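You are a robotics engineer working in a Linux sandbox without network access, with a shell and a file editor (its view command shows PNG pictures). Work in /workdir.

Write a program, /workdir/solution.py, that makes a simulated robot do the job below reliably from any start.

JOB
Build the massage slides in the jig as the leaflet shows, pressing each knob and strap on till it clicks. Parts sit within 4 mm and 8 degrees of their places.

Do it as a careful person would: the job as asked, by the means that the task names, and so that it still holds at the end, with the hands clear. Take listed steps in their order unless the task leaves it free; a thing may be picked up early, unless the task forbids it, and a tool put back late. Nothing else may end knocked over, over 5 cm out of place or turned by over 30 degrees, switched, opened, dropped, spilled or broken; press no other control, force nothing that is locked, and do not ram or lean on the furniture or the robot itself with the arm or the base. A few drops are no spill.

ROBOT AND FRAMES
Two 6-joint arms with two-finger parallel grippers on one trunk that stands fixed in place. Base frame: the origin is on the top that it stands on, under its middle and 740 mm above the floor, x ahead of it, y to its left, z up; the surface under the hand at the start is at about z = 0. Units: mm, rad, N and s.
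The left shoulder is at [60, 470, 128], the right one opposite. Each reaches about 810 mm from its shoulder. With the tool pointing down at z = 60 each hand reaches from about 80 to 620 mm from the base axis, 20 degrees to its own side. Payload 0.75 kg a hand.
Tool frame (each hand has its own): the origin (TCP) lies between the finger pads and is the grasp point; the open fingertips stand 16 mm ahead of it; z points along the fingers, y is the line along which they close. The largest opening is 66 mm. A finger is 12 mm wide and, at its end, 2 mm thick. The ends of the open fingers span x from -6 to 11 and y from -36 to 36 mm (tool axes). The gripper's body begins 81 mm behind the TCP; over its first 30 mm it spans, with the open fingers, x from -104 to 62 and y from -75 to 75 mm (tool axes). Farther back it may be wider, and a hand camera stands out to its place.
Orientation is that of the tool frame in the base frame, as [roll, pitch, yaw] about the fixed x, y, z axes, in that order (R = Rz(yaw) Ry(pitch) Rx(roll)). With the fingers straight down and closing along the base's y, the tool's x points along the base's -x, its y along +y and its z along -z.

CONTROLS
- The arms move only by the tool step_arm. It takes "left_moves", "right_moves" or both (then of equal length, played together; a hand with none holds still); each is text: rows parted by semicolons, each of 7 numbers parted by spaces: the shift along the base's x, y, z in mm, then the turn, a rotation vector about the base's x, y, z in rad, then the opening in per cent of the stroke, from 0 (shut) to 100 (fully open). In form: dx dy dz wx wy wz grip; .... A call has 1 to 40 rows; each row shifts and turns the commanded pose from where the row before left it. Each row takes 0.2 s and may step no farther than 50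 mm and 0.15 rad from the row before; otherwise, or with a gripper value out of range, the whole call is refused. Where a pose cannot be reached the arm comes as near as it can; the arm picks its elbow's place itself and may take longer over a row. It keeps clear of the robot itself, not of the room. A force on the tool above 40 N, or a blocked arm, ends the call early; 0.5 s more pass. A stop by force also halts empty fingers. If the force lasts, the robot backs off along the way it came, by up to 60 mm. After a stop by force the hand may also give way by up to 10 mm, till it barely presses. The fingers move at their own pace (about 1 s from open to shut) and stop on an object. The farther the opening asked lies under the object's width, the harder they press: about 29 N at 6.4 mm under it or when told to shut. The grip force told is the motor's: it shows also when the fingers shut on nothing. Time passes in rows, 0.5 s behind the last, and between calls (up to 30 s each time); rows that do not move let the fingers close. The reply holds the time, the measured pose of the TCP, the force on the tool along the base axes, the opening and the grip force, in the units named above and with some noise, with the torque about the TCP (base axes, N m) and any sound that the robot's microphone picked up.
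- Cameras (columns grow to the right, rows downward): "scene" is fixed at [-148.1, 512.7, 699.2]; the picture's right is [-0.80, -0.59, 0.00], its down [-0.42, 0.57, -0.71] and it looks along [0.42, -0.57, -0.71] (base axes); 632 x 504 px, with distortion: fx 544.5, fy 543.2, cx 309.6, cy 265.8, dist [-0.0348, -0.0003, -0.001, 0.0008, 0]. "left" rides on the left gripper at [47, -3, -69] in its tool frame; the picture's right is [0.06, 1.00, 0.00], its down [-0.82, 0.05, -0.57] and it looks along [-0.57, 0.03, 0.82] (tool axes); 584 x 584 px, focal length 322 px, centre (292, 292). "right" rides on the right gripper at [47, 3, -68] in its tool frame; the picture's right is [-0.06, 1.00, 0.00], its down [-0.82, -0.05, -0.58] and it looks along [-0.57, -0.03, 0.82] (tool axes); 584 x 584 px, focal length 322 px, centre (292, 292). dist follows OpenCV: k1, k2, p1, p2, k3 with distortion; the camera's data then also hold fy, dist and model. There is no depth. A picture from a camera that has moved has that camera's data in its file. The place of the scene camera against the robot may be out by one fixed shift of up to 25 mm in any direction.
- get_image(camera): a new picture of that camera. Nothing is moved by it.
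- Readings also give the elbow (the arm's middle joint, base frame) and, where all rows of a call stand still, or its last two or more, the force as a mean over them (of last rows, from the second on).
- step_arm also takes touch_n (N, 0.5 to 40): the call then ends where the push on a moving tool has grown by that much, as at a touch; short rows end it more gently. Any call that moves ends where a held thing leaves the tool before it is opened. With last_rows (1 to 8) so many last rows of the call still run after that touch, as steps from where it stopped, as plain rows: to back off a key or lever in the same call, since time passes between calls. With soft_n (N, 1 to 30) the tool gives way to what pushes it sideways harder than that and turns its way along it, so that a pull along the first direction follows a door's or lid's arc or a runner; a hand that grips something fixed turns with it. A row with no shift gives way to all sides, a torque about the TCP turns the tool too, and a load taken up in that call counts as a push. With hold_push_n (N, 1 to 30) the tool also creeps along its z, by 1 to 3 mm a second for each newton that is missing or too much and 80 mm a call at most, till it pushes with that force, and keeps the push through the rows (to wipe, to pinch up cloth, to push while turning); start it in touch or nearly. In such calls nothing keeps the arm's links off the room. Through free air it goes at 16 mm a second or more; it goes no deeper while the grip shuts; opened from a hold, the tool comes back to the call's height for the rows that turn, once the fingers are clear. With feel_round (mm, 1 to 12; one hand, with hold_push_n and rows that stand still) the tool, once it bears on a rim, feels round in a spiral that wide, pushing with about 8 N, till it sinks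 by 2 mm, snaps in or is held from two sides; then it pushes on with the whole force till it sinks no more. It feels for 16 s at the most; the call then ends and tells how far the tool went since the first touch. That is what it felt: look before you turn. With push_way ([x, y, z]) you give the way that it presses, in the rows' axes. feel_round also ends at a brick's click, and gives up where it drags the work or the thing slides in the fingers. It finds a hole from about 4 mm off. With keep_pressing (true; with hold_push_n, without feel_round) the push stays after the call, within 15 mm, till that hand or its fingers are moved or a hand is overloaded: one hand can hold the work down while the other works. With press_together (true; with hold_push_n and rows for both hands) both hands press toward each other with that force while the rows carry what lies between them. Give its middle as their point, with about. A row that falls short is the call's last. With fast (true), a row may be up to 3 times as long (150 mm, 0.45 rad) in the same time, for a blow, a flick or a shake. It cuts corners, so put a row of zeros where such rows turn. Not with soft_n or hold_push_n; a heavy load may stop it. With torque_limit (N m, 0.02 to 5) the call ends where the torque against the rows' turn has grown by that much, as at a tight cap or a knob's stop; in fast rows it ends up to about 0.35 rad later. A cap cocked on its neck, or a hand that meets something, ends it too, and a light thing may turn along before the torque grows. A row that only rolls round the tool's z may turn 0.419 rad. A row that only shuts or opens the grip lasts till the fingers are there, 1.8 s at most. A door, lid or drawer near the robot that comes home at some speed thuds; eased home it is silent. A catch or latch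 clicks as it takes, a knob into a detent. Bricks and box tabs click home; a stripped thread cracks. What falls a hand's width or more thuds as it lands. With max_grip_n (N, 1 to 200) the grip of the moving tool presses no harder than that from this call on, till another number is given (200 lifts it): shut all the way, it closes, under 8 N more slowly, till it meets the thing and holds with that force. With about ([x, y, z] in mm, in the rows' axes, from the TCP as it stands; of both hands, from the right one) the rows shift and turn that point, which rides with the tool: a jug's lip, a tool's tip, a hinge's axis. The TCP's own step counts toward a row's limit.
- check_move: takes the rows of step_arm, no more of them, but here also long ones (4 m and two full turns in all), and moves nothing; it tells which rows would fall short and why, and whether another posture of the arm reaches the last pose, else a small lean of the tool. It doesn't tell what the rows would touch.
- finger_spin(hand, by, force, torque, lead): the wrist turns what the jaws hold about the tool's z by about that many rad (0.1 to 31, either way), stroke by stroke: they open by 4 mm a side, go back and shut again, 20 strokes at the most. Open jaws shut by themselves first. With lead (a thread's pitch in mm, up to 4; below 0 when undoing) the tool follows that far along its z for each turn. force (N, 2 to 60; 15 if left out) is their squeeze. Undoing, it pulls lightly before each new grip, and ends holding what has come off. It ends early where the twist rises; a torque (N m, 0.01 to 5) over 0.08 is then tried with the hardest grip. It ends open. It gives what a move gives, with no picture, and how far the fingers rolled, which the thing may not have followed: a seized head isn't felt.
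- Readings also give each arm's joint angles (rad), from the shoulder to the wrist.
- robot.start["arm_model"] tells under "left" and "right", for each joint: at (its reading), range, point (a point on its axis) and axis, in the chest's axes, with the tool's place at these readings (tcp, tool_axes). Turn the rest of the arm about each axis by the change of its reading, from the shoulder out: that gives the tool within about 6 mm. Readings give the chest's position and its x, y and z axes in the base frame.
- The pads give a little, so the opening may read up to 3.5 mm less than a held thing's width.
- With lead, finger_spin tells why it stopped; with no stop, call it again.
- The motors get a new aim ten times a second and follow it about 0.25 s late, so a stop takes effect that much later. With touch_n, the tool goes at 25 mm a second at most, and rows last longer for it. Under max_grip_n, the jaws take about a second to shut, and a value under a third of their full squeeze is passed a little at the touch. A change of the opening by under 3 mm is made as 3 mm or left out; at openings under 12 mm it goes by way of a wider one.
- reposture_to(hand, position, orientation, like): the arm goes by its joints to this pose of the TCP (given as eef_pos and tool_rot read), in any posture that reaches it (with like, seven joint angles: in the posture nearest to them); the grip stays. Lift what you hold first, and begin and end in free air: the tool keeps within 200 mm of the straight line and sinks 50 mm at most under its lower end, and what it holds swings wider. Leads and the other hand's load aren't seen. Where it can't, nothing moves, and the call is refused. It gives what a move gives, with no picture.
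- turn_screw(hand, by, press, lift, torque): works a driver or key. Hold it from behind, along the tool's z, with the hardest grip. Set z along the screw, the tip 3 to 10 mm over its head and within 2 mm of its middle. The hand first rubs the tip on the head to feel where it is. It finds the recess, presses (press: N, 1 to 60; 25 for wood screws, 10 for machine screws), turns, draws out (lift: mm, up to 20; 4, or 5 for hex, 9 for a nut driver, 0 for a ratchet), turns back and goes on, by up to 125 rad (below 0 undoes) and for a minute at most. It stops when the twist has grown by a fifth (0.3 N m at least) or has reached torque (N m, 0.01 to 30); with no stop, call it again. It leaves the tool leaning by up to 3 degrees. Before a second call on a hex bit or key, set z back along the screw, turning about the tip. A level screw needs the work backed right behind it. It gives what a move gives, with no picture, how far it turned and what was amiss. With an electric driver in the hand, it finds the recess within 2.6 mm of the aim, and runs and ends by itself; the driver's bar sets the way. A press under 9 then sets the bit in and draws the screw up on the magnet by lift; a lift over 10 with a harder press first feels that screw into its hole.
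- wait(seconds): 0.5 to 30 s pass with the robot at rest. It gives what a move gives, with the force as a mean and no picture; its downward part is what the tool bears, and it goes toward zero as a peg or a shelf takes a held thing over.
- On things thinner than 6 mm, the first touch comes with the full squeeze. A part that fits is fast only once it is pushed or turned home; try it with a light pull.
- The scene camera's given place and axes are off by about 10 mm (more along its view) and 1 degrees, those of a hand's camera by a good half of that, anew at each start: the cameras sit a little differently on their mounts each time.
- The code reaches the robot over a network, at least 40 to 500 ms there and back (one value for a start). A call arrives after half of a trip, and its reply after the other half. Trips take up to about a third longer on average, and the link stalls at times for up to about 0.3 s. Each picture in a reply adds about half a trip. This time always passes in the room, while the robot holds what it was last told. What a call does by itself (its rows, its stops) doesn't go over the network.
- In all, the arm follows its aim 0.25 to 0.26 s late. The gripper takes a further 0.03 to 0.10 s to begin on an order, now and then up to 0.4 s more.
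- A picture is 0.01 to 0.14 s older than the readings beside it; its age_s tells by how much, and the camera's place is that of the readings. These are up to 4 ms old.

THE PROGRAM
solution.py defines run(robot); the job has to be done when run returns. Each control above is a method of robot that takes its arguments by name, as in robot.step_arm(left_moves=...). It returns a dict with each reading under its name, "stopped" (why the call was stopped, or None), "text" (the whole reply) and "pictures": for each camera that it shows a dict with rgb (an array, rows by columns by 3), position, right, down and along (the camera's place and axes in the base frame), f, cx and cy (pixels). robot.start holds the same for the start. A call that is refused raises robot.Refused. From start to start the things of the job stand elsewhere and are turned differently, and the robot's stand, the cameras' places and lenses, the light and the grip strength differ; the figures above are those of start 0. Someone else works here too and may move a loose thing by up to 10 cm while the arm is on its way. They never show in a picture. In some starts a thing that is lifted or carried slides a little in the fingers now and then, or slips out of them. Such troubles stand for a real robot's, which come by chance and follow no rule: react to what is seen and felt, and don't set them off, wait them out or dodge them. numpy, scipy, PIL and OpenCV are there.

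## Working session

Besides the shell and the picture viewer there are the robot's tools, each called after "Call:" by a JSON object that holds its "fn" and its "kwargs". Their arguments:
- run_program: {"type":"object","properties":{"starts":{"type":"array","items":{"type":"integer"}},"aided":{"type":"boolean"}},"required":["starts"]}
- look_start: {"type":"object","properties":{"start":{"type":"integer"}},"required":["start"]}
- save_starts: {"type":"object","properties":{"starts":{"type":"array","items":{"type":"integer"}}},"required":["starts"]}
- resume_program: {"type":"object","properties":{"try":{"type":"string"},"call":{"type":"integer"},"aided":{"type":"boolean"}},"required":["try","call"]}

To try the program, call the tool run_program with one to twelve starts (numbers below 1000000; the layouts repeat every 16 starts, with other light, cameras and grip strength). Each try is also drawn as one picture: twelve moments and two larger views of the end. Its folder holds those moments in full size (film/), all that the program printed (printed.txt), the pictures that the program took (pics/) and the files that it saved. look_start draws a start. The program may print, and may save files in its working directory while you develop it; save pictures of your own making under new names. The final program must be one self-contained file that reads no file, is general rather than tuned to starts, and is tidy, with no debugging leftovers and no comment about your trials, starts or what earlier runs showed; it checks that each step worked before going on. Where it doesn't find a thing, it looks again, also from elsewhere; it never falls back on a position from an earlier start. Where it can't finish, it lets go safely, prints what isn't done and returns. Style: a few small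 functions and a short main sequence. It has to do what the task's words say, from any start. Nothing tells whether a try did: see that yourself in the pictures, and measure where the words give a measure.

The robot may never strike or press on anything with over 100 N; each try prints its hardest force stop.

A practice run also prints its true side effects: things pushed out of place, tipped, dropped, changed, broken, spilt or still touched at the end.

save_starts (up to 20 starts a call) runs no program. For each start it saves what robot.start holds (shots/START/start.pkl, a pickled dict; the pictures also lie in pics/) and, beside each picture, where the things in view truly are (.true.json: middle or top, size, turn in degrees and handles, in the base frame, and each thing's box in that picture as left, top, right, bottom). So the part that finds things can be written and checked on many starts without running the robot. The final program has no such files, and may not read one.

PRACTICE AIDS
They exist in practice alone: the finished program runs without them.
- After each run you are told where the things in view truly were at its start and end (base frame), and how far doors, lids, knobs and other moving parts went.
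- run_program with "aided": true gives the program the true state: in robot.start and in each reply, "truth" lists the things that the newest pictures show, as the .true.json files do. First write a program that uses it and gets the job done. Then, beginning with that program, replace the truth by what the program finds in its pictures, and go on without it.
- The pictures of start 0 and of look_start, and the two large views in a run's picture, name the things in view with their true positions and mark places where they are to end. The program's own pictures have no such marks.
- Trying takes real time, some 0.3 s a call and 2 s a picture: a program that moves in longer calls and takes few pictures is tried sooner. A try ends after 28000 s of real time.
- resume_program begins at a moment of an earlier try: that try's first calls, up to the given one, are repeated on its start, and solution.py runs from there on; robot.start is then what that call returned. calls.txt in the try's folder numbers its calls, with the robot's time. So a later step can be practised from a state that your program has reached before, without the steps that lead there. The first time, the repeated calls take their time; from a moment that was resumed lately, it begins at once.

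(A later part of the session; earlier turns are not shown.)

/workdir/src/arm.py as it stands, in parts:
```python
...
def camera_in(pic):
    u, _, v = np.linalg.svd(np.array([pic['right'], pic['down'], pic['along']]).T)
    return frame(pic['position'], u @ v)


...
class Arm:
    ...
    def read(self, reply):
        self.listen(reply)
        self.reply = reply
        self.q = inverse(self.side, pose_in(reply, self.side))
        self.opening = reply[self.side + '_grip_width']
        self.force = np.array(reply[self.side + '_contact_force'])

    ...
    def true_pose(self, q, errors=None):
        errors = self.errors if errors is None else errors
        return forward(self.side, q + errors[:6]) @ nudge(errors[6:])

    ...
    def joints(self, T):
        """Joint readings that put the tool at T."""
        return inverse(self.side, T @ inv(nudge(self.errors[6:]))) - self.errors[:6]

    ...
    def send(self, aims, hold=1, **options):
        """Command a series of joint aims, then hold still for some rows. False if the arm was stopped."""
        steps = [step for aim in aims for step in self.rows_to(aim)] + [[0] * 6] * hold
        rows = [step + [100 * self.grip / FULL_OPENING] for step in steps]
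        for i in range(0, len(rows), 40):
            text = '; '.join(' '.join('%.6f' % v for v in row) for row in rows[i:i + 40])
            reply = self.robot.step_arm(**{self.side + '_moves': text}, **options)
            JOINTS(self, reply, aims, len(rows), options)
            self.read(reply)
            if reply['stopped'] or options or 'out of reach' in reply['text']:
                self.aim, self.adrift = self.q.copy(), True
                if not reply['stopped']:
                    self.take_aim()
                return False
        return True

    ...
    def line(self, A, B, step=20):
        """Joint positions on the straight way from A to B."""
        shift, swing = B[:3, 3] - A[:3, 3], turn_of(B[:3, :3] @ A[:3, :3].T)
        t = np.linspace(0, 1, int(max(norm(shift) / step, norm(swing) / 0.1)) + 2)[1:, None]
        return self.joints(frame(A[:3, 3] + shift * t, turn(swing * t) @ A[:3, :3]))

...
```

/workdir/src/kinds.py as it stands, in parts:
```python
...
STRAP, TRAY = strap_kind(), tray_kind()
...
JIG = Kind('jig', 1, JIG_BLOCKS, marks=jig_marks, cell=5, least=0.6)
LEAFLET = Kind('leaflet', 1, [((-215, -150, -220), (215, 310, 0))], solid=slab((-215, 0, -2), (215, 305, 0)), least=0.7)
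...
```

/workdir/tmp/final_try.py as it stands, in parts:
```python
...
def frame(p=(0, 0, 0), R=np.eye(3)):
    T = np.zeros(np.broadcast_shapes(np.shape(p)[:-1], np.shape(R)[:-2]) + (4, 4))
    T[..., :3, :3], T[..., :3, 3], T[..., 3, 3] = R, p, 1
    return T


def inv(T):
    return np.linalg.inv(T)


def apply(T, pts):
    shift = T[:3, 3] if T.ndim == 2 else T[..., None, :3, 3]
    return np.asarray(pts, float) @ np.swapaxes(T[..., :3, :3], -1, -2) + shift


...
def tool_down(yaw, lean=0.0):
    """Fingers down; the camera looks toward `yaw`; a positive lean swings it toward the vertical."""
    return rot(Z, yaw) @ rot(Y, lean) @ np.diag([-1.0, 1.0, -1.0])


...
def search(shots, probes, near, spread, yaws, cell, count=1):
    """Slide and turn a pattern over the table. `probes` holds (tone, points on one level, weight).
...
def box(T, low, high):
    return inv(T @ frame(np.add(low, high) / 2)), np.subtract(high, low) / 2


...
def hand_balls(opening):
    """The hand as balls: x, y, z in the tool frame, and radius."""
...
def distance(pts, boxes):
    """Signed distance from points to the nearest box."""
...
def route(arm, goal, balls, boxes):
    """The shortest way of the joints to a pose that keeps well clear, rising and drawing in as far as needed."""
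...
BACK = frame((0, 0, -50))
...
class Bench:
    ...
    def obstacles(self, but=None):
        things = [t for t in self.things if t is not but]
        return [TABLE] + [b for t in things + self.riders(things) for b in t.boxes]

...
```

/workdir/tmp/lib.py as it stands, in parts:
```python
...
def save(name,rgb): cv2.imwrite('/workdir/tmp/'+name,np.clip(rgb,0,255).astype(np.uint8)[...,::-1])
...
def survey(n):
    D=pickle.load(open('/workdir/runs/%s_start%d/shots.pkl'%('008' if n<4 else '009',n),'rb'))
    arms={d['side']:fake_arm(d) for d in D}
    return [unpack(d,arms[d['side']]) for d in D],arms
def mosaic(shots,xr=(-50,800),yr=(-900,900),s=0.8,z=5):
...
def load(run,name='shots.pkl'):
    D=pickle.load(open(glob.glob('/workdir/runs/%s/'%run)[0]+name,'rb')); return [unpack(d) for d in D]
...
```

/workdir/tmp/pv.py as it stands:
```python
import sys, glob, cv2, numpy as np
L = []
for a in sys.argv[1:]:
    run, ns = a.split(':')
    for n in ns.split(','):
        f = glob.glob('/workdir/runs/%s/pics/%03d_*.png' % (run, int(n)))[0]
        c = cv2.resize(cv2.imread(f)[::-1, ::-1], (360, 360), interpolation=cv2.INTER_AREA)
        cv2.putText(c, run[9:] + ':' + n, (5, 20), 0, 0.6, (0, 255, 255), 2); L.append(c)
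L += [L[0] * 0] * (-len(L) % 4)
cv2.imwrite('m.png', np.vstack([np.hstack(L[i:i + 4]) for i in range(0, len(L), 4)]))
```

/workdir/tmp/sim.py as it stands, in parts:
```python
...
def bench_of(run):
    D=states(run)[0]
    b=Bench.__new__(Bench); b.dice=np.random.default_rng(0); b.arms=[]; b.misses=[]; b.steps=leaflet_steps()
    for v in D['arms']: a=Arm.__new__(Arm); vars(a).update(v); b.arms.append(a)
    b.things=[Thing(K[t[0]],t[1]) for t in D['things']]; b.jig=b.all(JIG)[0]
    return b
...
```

View /workdir/runs/031_start150/film.png

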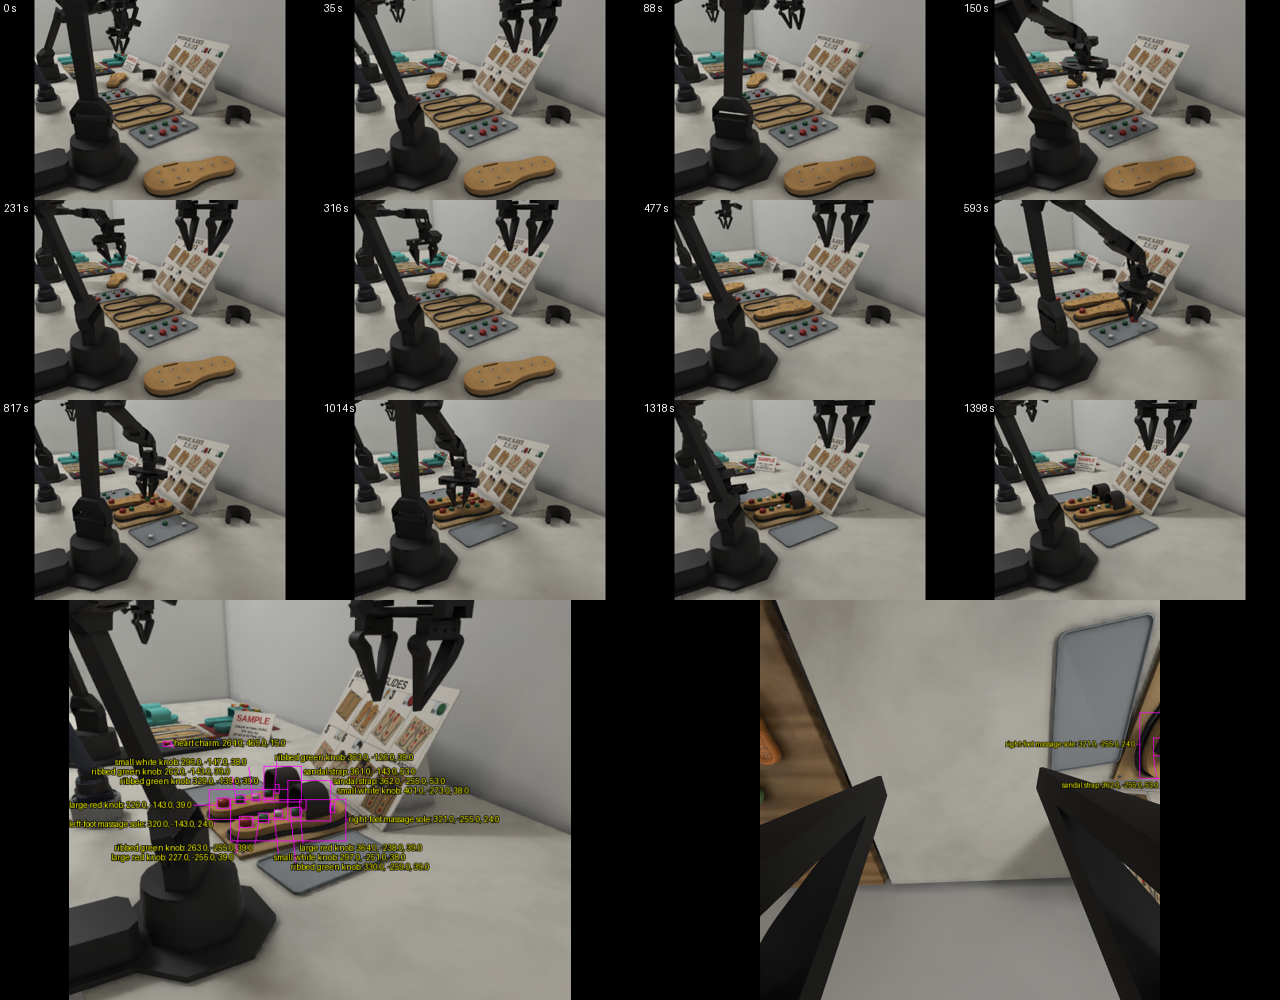

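```bash
cd /workdir; cd tmp; python3 - <<'EOF'
import glob, json
L = []
for f in sorted(glob.glob('/workdir/runs/031_start150/pics/*left.json'), key=lambda f: int(f.split('/')[-1].split('_')[0])):
    d = json.load(open(f)); L.append('%s:%d,%d,%d' % (f.split('/')[-1][:3], *d['position']))
print(' '.join(L))
import re
seen = {}
for f in glob.glob('/workdir/shots/*/pics/*.true.json') + glob.glob('/workdir/shots/*/*.true.json'):
    d = json.load(open(f)); s = f.split('/')[3]
    for t in (d if isinstance(d, list) else d.get('things', d.get('truth', []))):
        if not re.search('knob|strap|massage sole', t['name']): seen.setdefault(t['name'], {})[s] = (t.get('centre') or t.get('middle') or t.get('top'), t.get('size'))
for n, v in seen.items(): print(n, len(v), list(v.items())[:2])
EOF
```

```text
000:304,46,279 009:124,687,396 011:253,656,396 014:214,416,398 016:339,477,386 019:341,195,387 021:253,165,397 024:124,194,397 076:209,-80,176 078:159,99,240 081:272,19,230 083:330,145,241 086:384,-8,141 090:220,388,234 092:139,468,248 096:465,514,308 099:260,80,239 134:341,146,148 144:340,148,130 149:113,80,133 160:113,82,143 717:557,218,173 727:544,186,168 732:143,-129,71 744:136,-94,70
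```

```bash
cd /workdir/tmp; python3 - <<'EOF'
import glob, json, re
seen = {}
fs = glob.glob('/workdir/**/*.true.json', recursive=True); print(len(fs), fs[:2])
for f in fs:
    d = json.load(open(f))
    L = d if isinstance(d, list) else [x for v in d.values() if isinstance(v, list) for x in v if isinstance(x, dict)]
    for t in L:
        if not re.search('knob$|sandal strap|massage sole', t['name']): seen.setdefault(t['name'], set()).add((tuple(t.get('centre')), tuple(t.get('size')), t.get('yaw')))
for n, v in seen.items(): print(n, len(v), list(v)[:2])
EOF
python3 pv.py 031_start150:96,717,727,732; sed -n '/ 1[12][0-9][0-9]\.[0-9] s/p' ../runs/031_start150/calls.txt | tail -42 | tr '\n' ';' | sed 's/step_arm/s/g'
```

```text
60 ['/workdir/shots/3/pics/000_scene.true.json', '/workdir/shots/3/pics/000_right.true.json']
638 1223.3 s get_image;639 1232.2 s s;640 1235.4 s s;641 1236.4 s s;642 1237.4 s s;643 1237.5 s get_image;644 1238.7 s s;645 1239.7 s s;646 1240.7 s s;647 1241.7 s s;648 1241.8 s get_image;649 1242.9 s s;650 1243.9 s s;651 1244.9 s s;652 1245.8 s s;653 1246.8 s s;654 1247.8 s s;655 1248.8 s s;656 1250.0 s s;657 1251.2 s s;658 1252.3 s s;659 1253.5 s s;660 1254.5 s s;661 1256.1 s s;662 1257.7 s s;663 1269.2 s s;664 1278.0 s s;665 1281.8 s s;666 1282.8 s s;667 1283.8 s s;668 1284.8 s s;669 1284.9 s get_image;670 1286.1 s s;671 1287.1 s s;672 1288.3 s s;673 1289.3 s s;674 1290.3 s s;675 1291.2 s s;676 1293.0 s s;677 1294.6 s s;678 1295.6 s s;679 1295.7 s get_image;
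```

View /workdir/tmp/m.png

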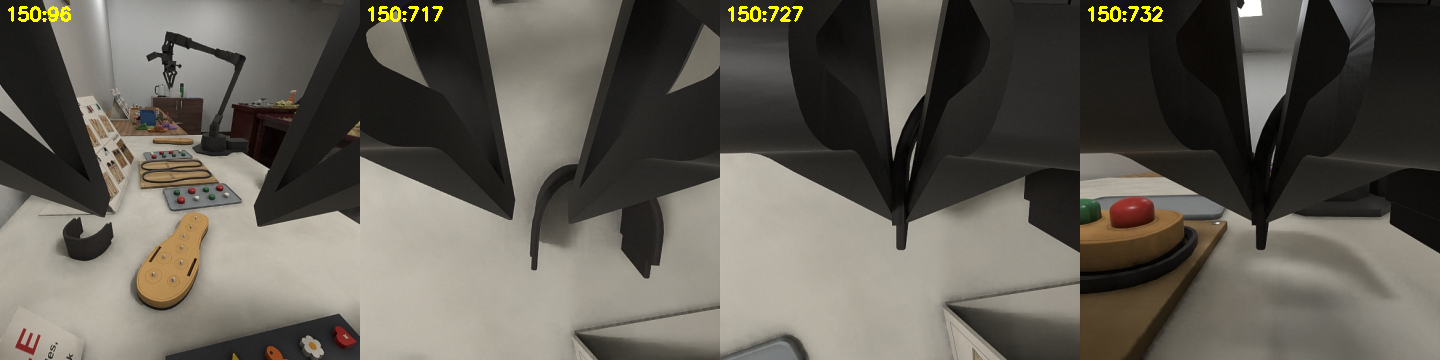

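```bash
cd /workdir/tmp; python3 - <<'EOF'
import glob, cv2, numpy as np
L = []
for n in (11, 14, 16, 19):
    f = glob.glob('/workdir/runs/031_start150/pics/%03d_*.png' % n)[0]
    c = cv2.imread(f).copy()
    for k in range(0, 584, 100):
        cv2.line(c, (k, 0), (k, 6), (0, 255, 255)); cv2.line(c, (0, k), (6, k), (0, 255, 255))
    cv2.putText(c, str(n), (10, 25), 0, 0.6, (0, 255, 255), 2); L.append(c)
cv2.imwrite('m.png', np.hstack(L[:3]))
EOF
head -c 600 ../shots/3/pics/000_scene.true.json
```

```text
{"time_s": 0.0, "things": [{"name": "left-foot massage sole", "centre": [203.0, 292.0, 15.0], "size": [92.0, 243.0, 29.0], "yaw": -95.0, "tilt": 0, "foot_top_z": [0.0, 29.0], "box": [257, 169, 308, 192]}, {"name": "right-foot massage sole", "centre": [431.0, -547.0, 15.0], "size": [92.0, 243.0, 29.0], "yaw": 68.0, "tilt": 0, "foot_top_z": [0.0, 29.0], "box": [360, 403, 527, 479]}, {"name": "large red knob", "centre": [206.0, 79.0, 12.0], "size": [24.0, 24.0, 16.0], "yaw": -78.0, "tilt": 0, "foot_top_z": [4.0, 20.0], "box": [263, 219, 273, 229]}, {"name": "ribbed green knob", "centre": [253.0, 
```

View /workdir/tmp/m.png

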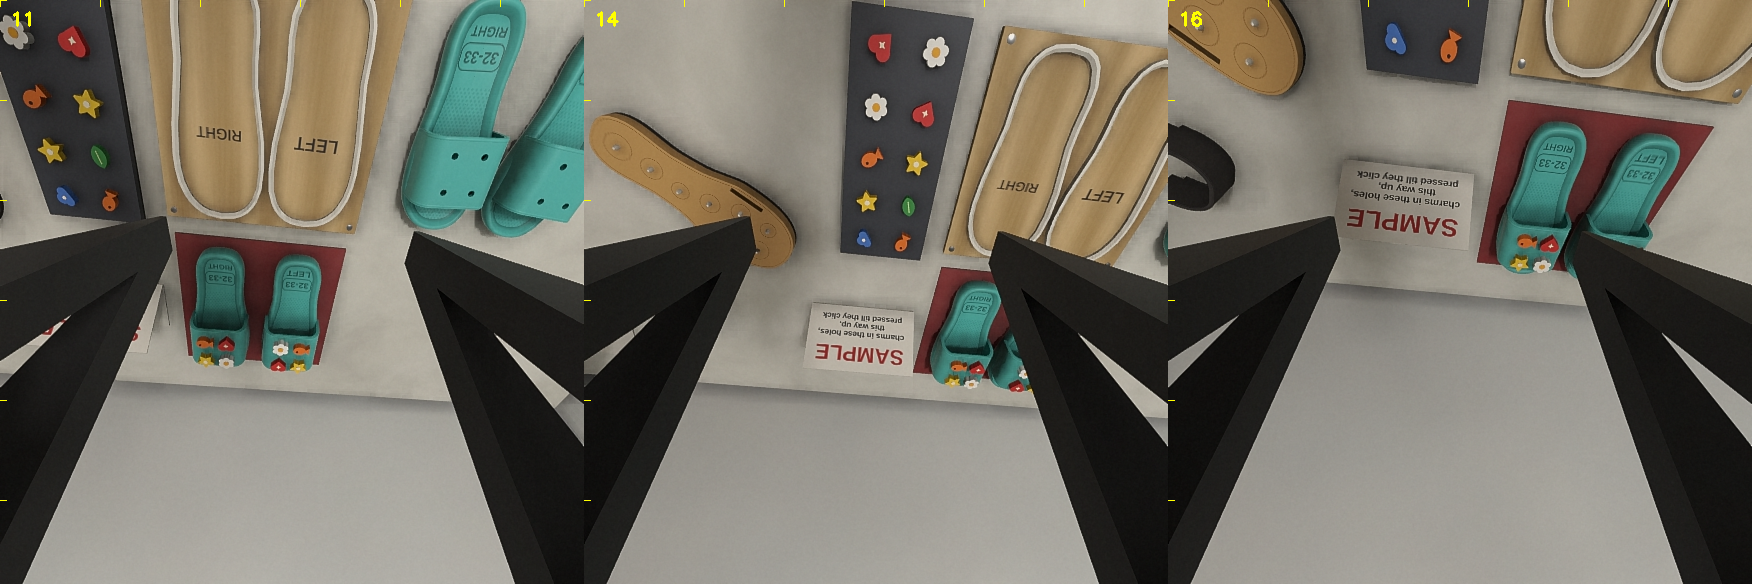

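```bash
cd /workdir/tmp; cat > t30.py <<'EOF'
from sim import *
def cam(n, run='031_start150'): return camera_in(json.load(open(glob.glob('/workdir/runs/%s/pics/%03d_*.json' % (run, n))[0])))
A, B = cam(14), cam(16)
for name, a, b in (('foot', (228, 303), (175, 160)), ('foot', (330, 310), (305, 173)), ('top', (220, 368), (170, 238)), ('top', (329, 376), (302, 250)), ('rack', (257, 252), (200, 68)), ('rack', (336, 260), (310, 83)), ('wall', (130, 385), None)):
    rays = [(C[:3, 3], C[:3, :3] @ np.r_[(np.array(u) - 292) / 322, 1]) for C, u in ((A, a), (B, b)) if u]
    if len(rays) == 1: p, d = rays[0]; print(name, p - d * p[2] / d[2]); continue
    M = sum(np.eye(3) - np.outer(d, d) / (d @ d) for _, d in rays); v = sum((np.eye(3) - np.outer(d, d) / (d @ d)) @ p for p, d in rays)
    print(name, np.linalg.solve(M, v))
b = bench_of('028_start102'); arm = b.arms[0]; arm.errors[:] = 0
b.things = [t for t in b.things if t.kind in (JIG, LEAFLET, TRAY, STRAP)]
mount = arm.stated_mount
park = frame((280, 620, 320), tool_down(0)); goal = cam(717) @ inv(mount)
arm.q = arm.joints(park); print('q', arm.q, arm.joints(goal))
path = route(arm, goal, hand_balls(30), b.obstacles())
for q, T in zip(path[::3], arm.true_pose(path[::3])):
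    P = apply(T, hand_balls(30)[:, :3]); low = P[:, 2] - hand_balls(30)[:, 3]
    print(q, T[:3, 3].round(), 'low', P[low.argmin()].round(), round(low.min()))
print(arm.joints(cam(727) @ inv(mount)), arm.joints(cam(732) @ inv(mount)))
EOF
python3 t30.py
```

```text
foot [523.09 335.39  -5.49]
foot [530.73 497.62  -7.29]
top [592.07 331.75  64.33]
top [590.06 496.31  75.87]
rack [421.54 384.08  10.85]
rack [427.47 492.54  12.94]
wall [726.   136.88  -0.  ]
q [0.6  1.64 1.35 0.   1.86 0.6 ] [-0.24  0.5   0.63 -0.74  1.61 -1.31]
[ 0.6   1.64  1.35 -0.    1.86  0.6 ] [280. 620. 320.] low [277. 637. 307.] 304
[ 0.53  1.58  1.34 -0.06  1.82  0.45] [313. 605. 303.] low [309. 621. 289.] 286
[ 0.46  1.51  1.34 -0.12  1.78  0.31] [344. 586. 287.] low [339. 600. 272.] 269
[ 0.4   1.44  1.33 -0.18  1.75  0.16] [373. 563. 270.] low [366. 576. 254.] 251
[ 0.33  1.38  1.32 -0.24  1.71  0.02] [399. 536. 254.] low [391. 548. 237.] 234
[ 0.26  1.31  1.3  -0.3   1.68 -0.12] [422. 506. 237.] low [413. 516. 220.] 217
[ 0.2   1.24  1.28 -0.37  1.65 -0.27] [442. 474. 220.] low [431. 482. 204.] 201
[ 0.13  1.17  1.26 -0.43  1.62 -0.41] [458. 439. 204.] low [445. 445. 187.] 184
[ 0.06  1.11  1.24 -0.49  1.6  -0.56] [470. 402. 187.] low [456. 406. 172.] 169
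[-0.    1.04  1.22 -0.55  1.57 -0.71] [479. 364. 171.] low [463. 367. 156.] 153
[-0.07  0.97  1.2  -0.61  1.55 -0.86] [483. 325. 154.] low [466. 326. 142.] 139
[-0.14  0.91  1.18 -0.67  1.52 -1.01] [484. 286. 137.] low [465. 285. 127.] 124
[-0.21  0.85  1.15 -0.73  1.5  -1.16] [481. 246. 121.] low [461. 244. 113.] 110
[-0.23  0.66  0.88 -0.74  1.55 -1.23] [523. 224. 103.] low [503. 221.  95.] 92
[-0.31  0.5   0.64 -0.74  1.58 -1.37] [-1.43  0.56  0.88 -0.07  0.45  0.22]
```

```bash
cd /workdir/tmp; python3 - <<'EOF'
import glob, cv2, numpy as np
L = []
for f in sorted(glob.glob('/workdir/runs/031_start150/film/*.png')):
    c = cv2.resize(cv2.imread(f)[80:200, 130:330], (400, 240), interpolation=cv2.INTER_CUBIC)
    cv2.putText(c, f.split('/')[-1][3:-4], (5, 20), 0, 0.6, (0, 255, 255), 2); L.append(c)
cv2.imwrite('m.png', np.vstack([np.hstack(L[i:i + 4]) for i in range(0, 12, 4)]))
EOF
python3 - <<'EOF'
import glob, json
L = []
for f in sorted(glob.glob('/workdir/runs/031_start150/pics/*.json'), key=lambda f: int(f.split('/')[-1].split('_')[0])):
    d = json.load(open(f)); L.append('%s:%d,%d,%d' % (f.split('/')[-1][:5], *d['position']))
print(' '.join(L[-24:]))
EOF
sed -n '660,705p' ../runs/031_start150/calls.txt | tr '\n' ';' | sed 's/ s step_arm//g'
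```

```text
604_r:282,-21,149 611_r:279,-18,136 613_r:379,-165,153 616_r:379,-167,136 631_r:633,-462,173 638_r:634,-466,161 640_r:476,-670,165 651_r:475,-670,172 653_r:441,-616,100 659_r:458,-645,105 665_r:161,-735,151 676_r:174,-771,144 678_r:150,-690,193 685_r:149,-693,184 690_r:362,-306,190 695_r:361,-299,178 717_l:557,218,173 727_l:544,186,168 732_l:143,-129,71 744_l:136,-94,70 749_r:63,-242,199 755_r:60,-244,185 760_r:360,-195,193 763_r:359,-189,181
660 1254.5;661 1256.1;662 1257.7;663 1269.2;664 1278.0;665 1281.8;666 1282.8;667 1283.8;668 1284.8;669 1284.9 s get_image;670 1286.1;671 1287.1;672 1288.3;673 1289.3;674 1290.3;675 1291.2;676 1293.0;677 1294.6;678 1295.6;679 1295.7 s get_image;680 1306.5;681 1310.7;682 1311.7;683 1312.7;684 1312.7 s get_image;685 1315.3;686 1316.3;687 1317.3;688 1318.3;689 1319.3;690 1320.3;691 1321.2;692 1322.2;693 1323.8;694 1326.0;695 1326.0 s get_image;696 1335.0;697 1339.4;698 1348.2;699 1350.8;700 1350.9 s get_image;701 1352.6;702 1353.5;703 1354.7;704 1356.9;705 1358.5;
```

View /workdir/tmp/m.png

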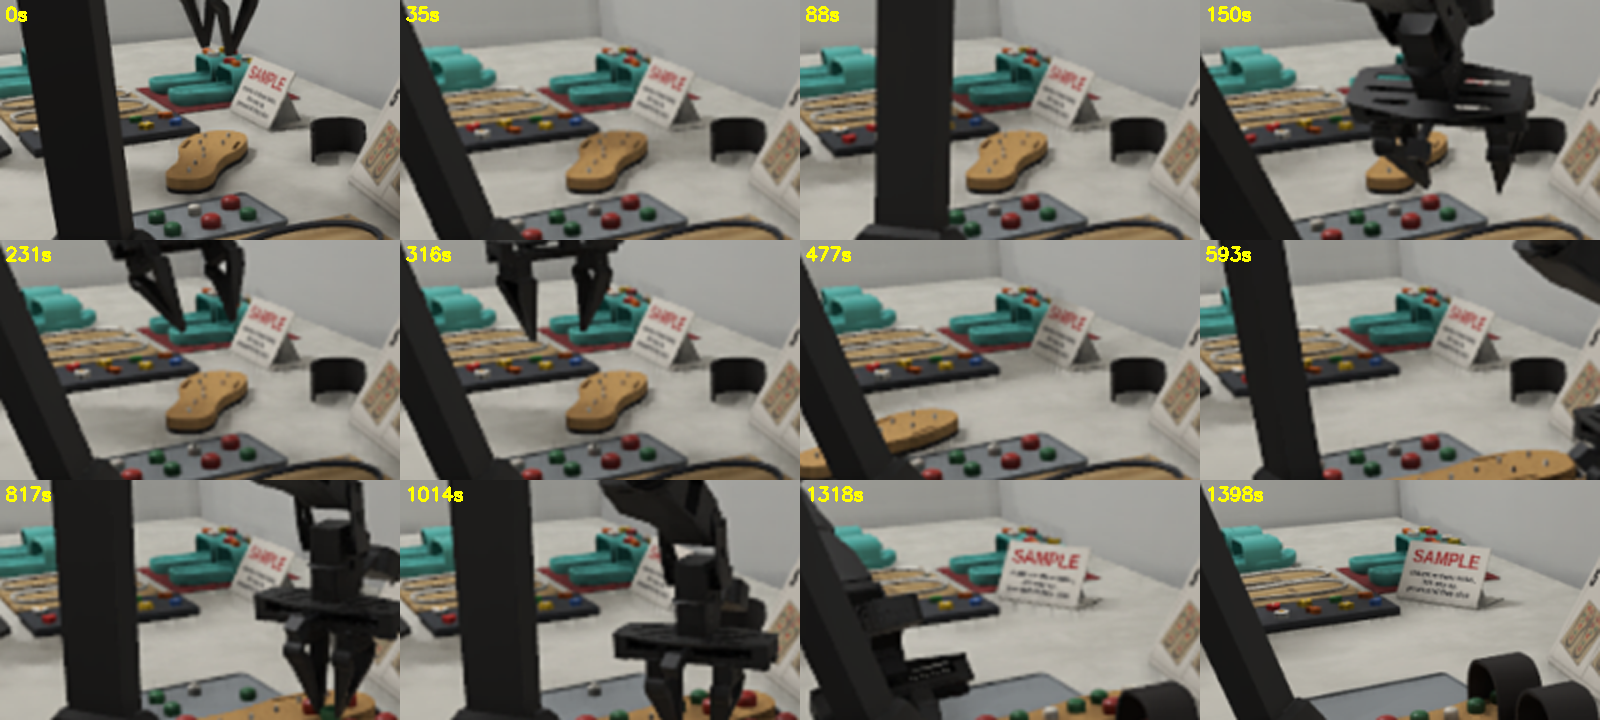

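```bash
cd /workdir/tmp; cat > t31.py <<'EOF'
from sim import *
def cam(n, run='031_start150'): return camera_in(json.load(open(glob.glob('/workdir/runs/%s/pics/%03d_*.json' % (run, n))[0])))
b = bench_of('028_start102'); arm = b.arms[0]; arm.errors[:] = 0
b.things = [t for t in b.things if t.kind in (JIG, LEAFLET, TRAY)]
mount = arm.stated_mount; H = hand_balls(30)
SIGN = [box(frame(), (575, 333, 0), (605, 497, 85)), box(frame(), (527, 333, 0), (655, 497, 35))]
def show(tag, T):
    P = apply(T, H[:, :3]); d = distance(P, SIGN) - H[:, 3]; print(tag, T[:3, 3].round(), 'z', T[:3, 2], 'gap', d.min().round(), 'ball', H[d.argmin()], P[d.argmin()].round())
A = cam(717) @ inv(mount); show('approach', A); show('grip', A @ inv(BACK)); C = cam(727) @ inv(mount); show('lifted', C)
arm.q = arm.joints(C); goal = cam(732) @ inv(mount)
for T in arm.true_pose(route(arm, goal, H, b.obstacles()))[:24:3]: show('carry', T)
EOF
python3 t31.py
python3 - <<'EOF'
import pickle, glob, sys
sys.path.insert(0, '/workdir/tmp')
exec(open('/workdir/tmp/lib.py').read())
for n in (2, 6, 9, 14):
    try:
        S, arms = survey(n); save('mo%d.png' % n, mosaic(S, (-50, 800), (-950, 1000), 0.45, 5))
    except Exception as e: print(n, e)
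im = np.vstack([np.hstack([cv2.imread('/workdir/tmp/mo%d.png' % n) for n in r]) for r in ((2, 6), (9, 14))]); cv2.imwrite('/workdir/tmp/m.png', im); print(im.shape)
EOF
```

```text
approach [551. 209.  91.] z [-0.29 -0.62 -0.73] gap -0.0 ball [ -84.   12. -105.   25.] [599. 333. 110.]
grip [537. 178.  54.] z [-0.29 -0.62 -0.73] gap 3.0 ball [ -60.    0. -145.   40.] [599. 306. 119.]
lifted [536. 178.  86.] z [-0.32 -0.61 -0.73] gap 12.0 ball [ -84.   12. -105.   25.] [585. 302. 105.]
carry [536. 178.  86.] z [-0.32 -0.61 -0.73] gap 12.0 ball [ -84.   12. -105.   25.] [585. 302. 105.]
carry [523. 139.  84.] z [-0.29 -0.57 -0.77] gap 57.0 ball [ -84.   12. -105.   25.] [585. 256. 111.]
carry [508. 102.  82.] z [-0.25 -0.53 -0.81] gap 104.0 ball [ -84.   12. -105.   25.] [582. 209. 119.]
carry [490.  65.  80.] z [-0.2  -0.5  -0.84] gap 153.0 ball [ -84.   12. -105.   25.] [573. 161. 128.]
carry [470.  30.  78.] z [-0.16 -0.48 -0.86] gap 201.0 ball [ -60.    0. -145.   40.] [547. 115. 184.]
carry [446.  -5.  75.] z [-0.11 -0.47 -0.88] gap 250.0 ball [ -60.    0. -145.   40.] [520.  69. 192.]
carry [419. -38.  73.] z [-0.06 -0.47 -0.88] gap 285.0 ball [   0.   55. -100.   25.] [428.  57. 136.]
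carry [390. -71.  71.] z [-0.01 -0.48 -0.88] gap 321.0 ball [   0.   55. -100.   25.] [406.  24. 133.]
(766, 1756, 3)
```

View /workdir/tmp/m.png

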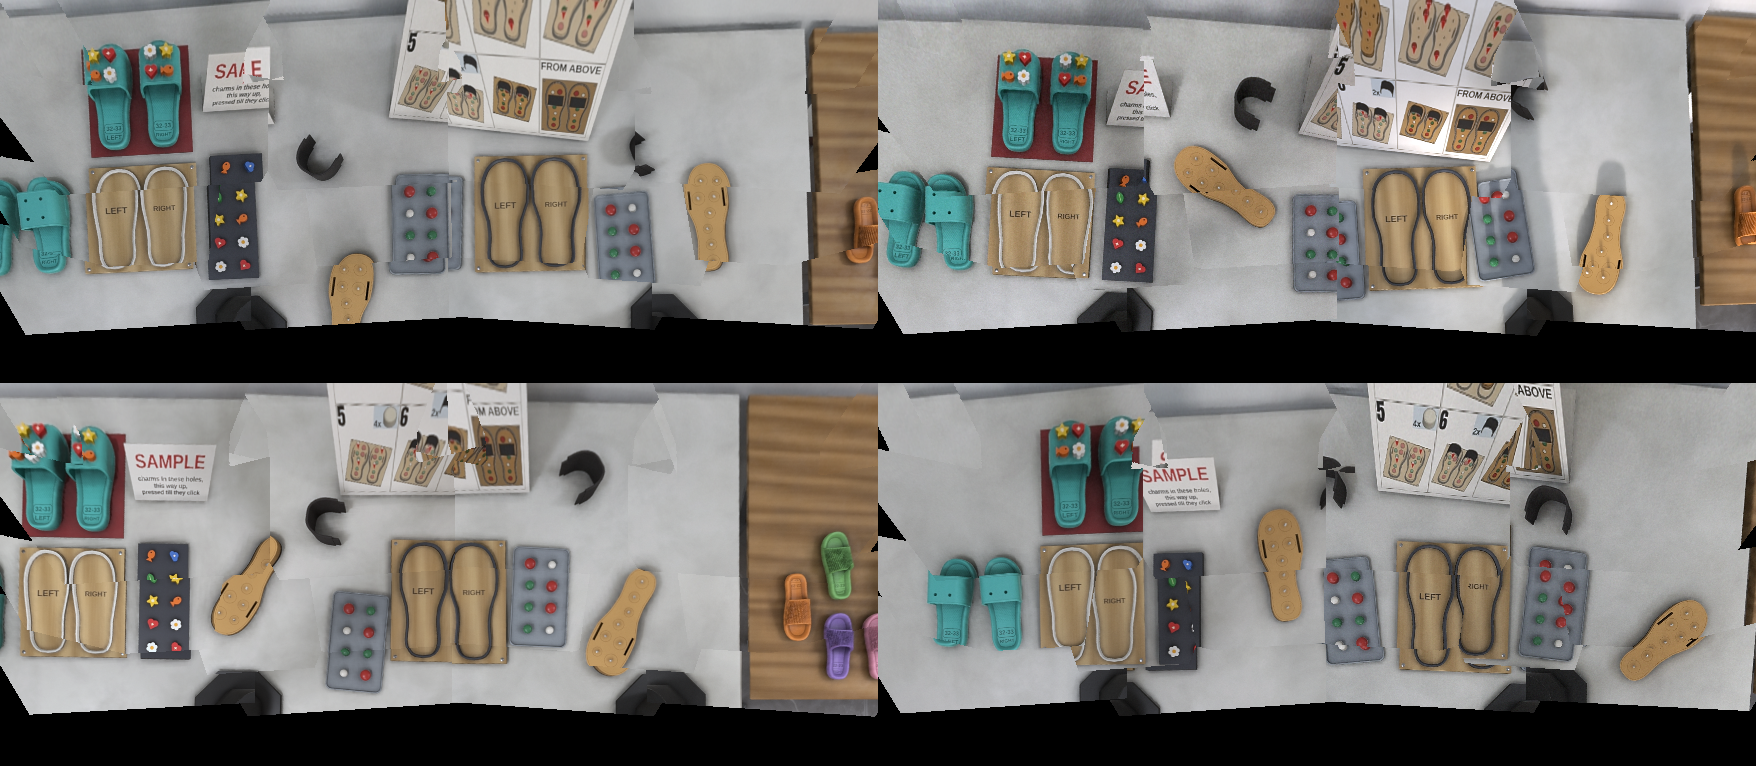

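```bash
cd /workdir; ls; ls src; wc -l src/*.py solution.py
```

```text
b.sh
build.sh
final.py
kin.py
pics
runs
shots
solution.py
src
src_020A
src_024
src_025
src_028
start0
tmp
arm.py
calib.py
cfg.py
dbg.py
dev.py
exp1.py
exp2.py
exp3.py
exp4.py
exp5.py
exp6.py
exp7.py
exp8.py
kin.py
kinds.py
models.py
plan.py
vis.py
work.py
world.py
   228 src/arm.py
    44 src/calib.py
     2 src/cfg.py
    68 src/dbg.py
    19 src/dev.py
    64 src/exp1.py
    23 src/exp2.py
    19 src/exp3.py
    92 src/exp4.py
    27 src/exp5.py
    18 src/exp6.py
    40 src/exp7.py
    44 src/exp8.py
   109 src/kin.py
   285 src/kinds.py
    94 src/models.py
   107 src/plan.py
   208 src/vis.py
   275 src/work.py
   319 src/world.py
  1646 solution.py
  3731 total
```

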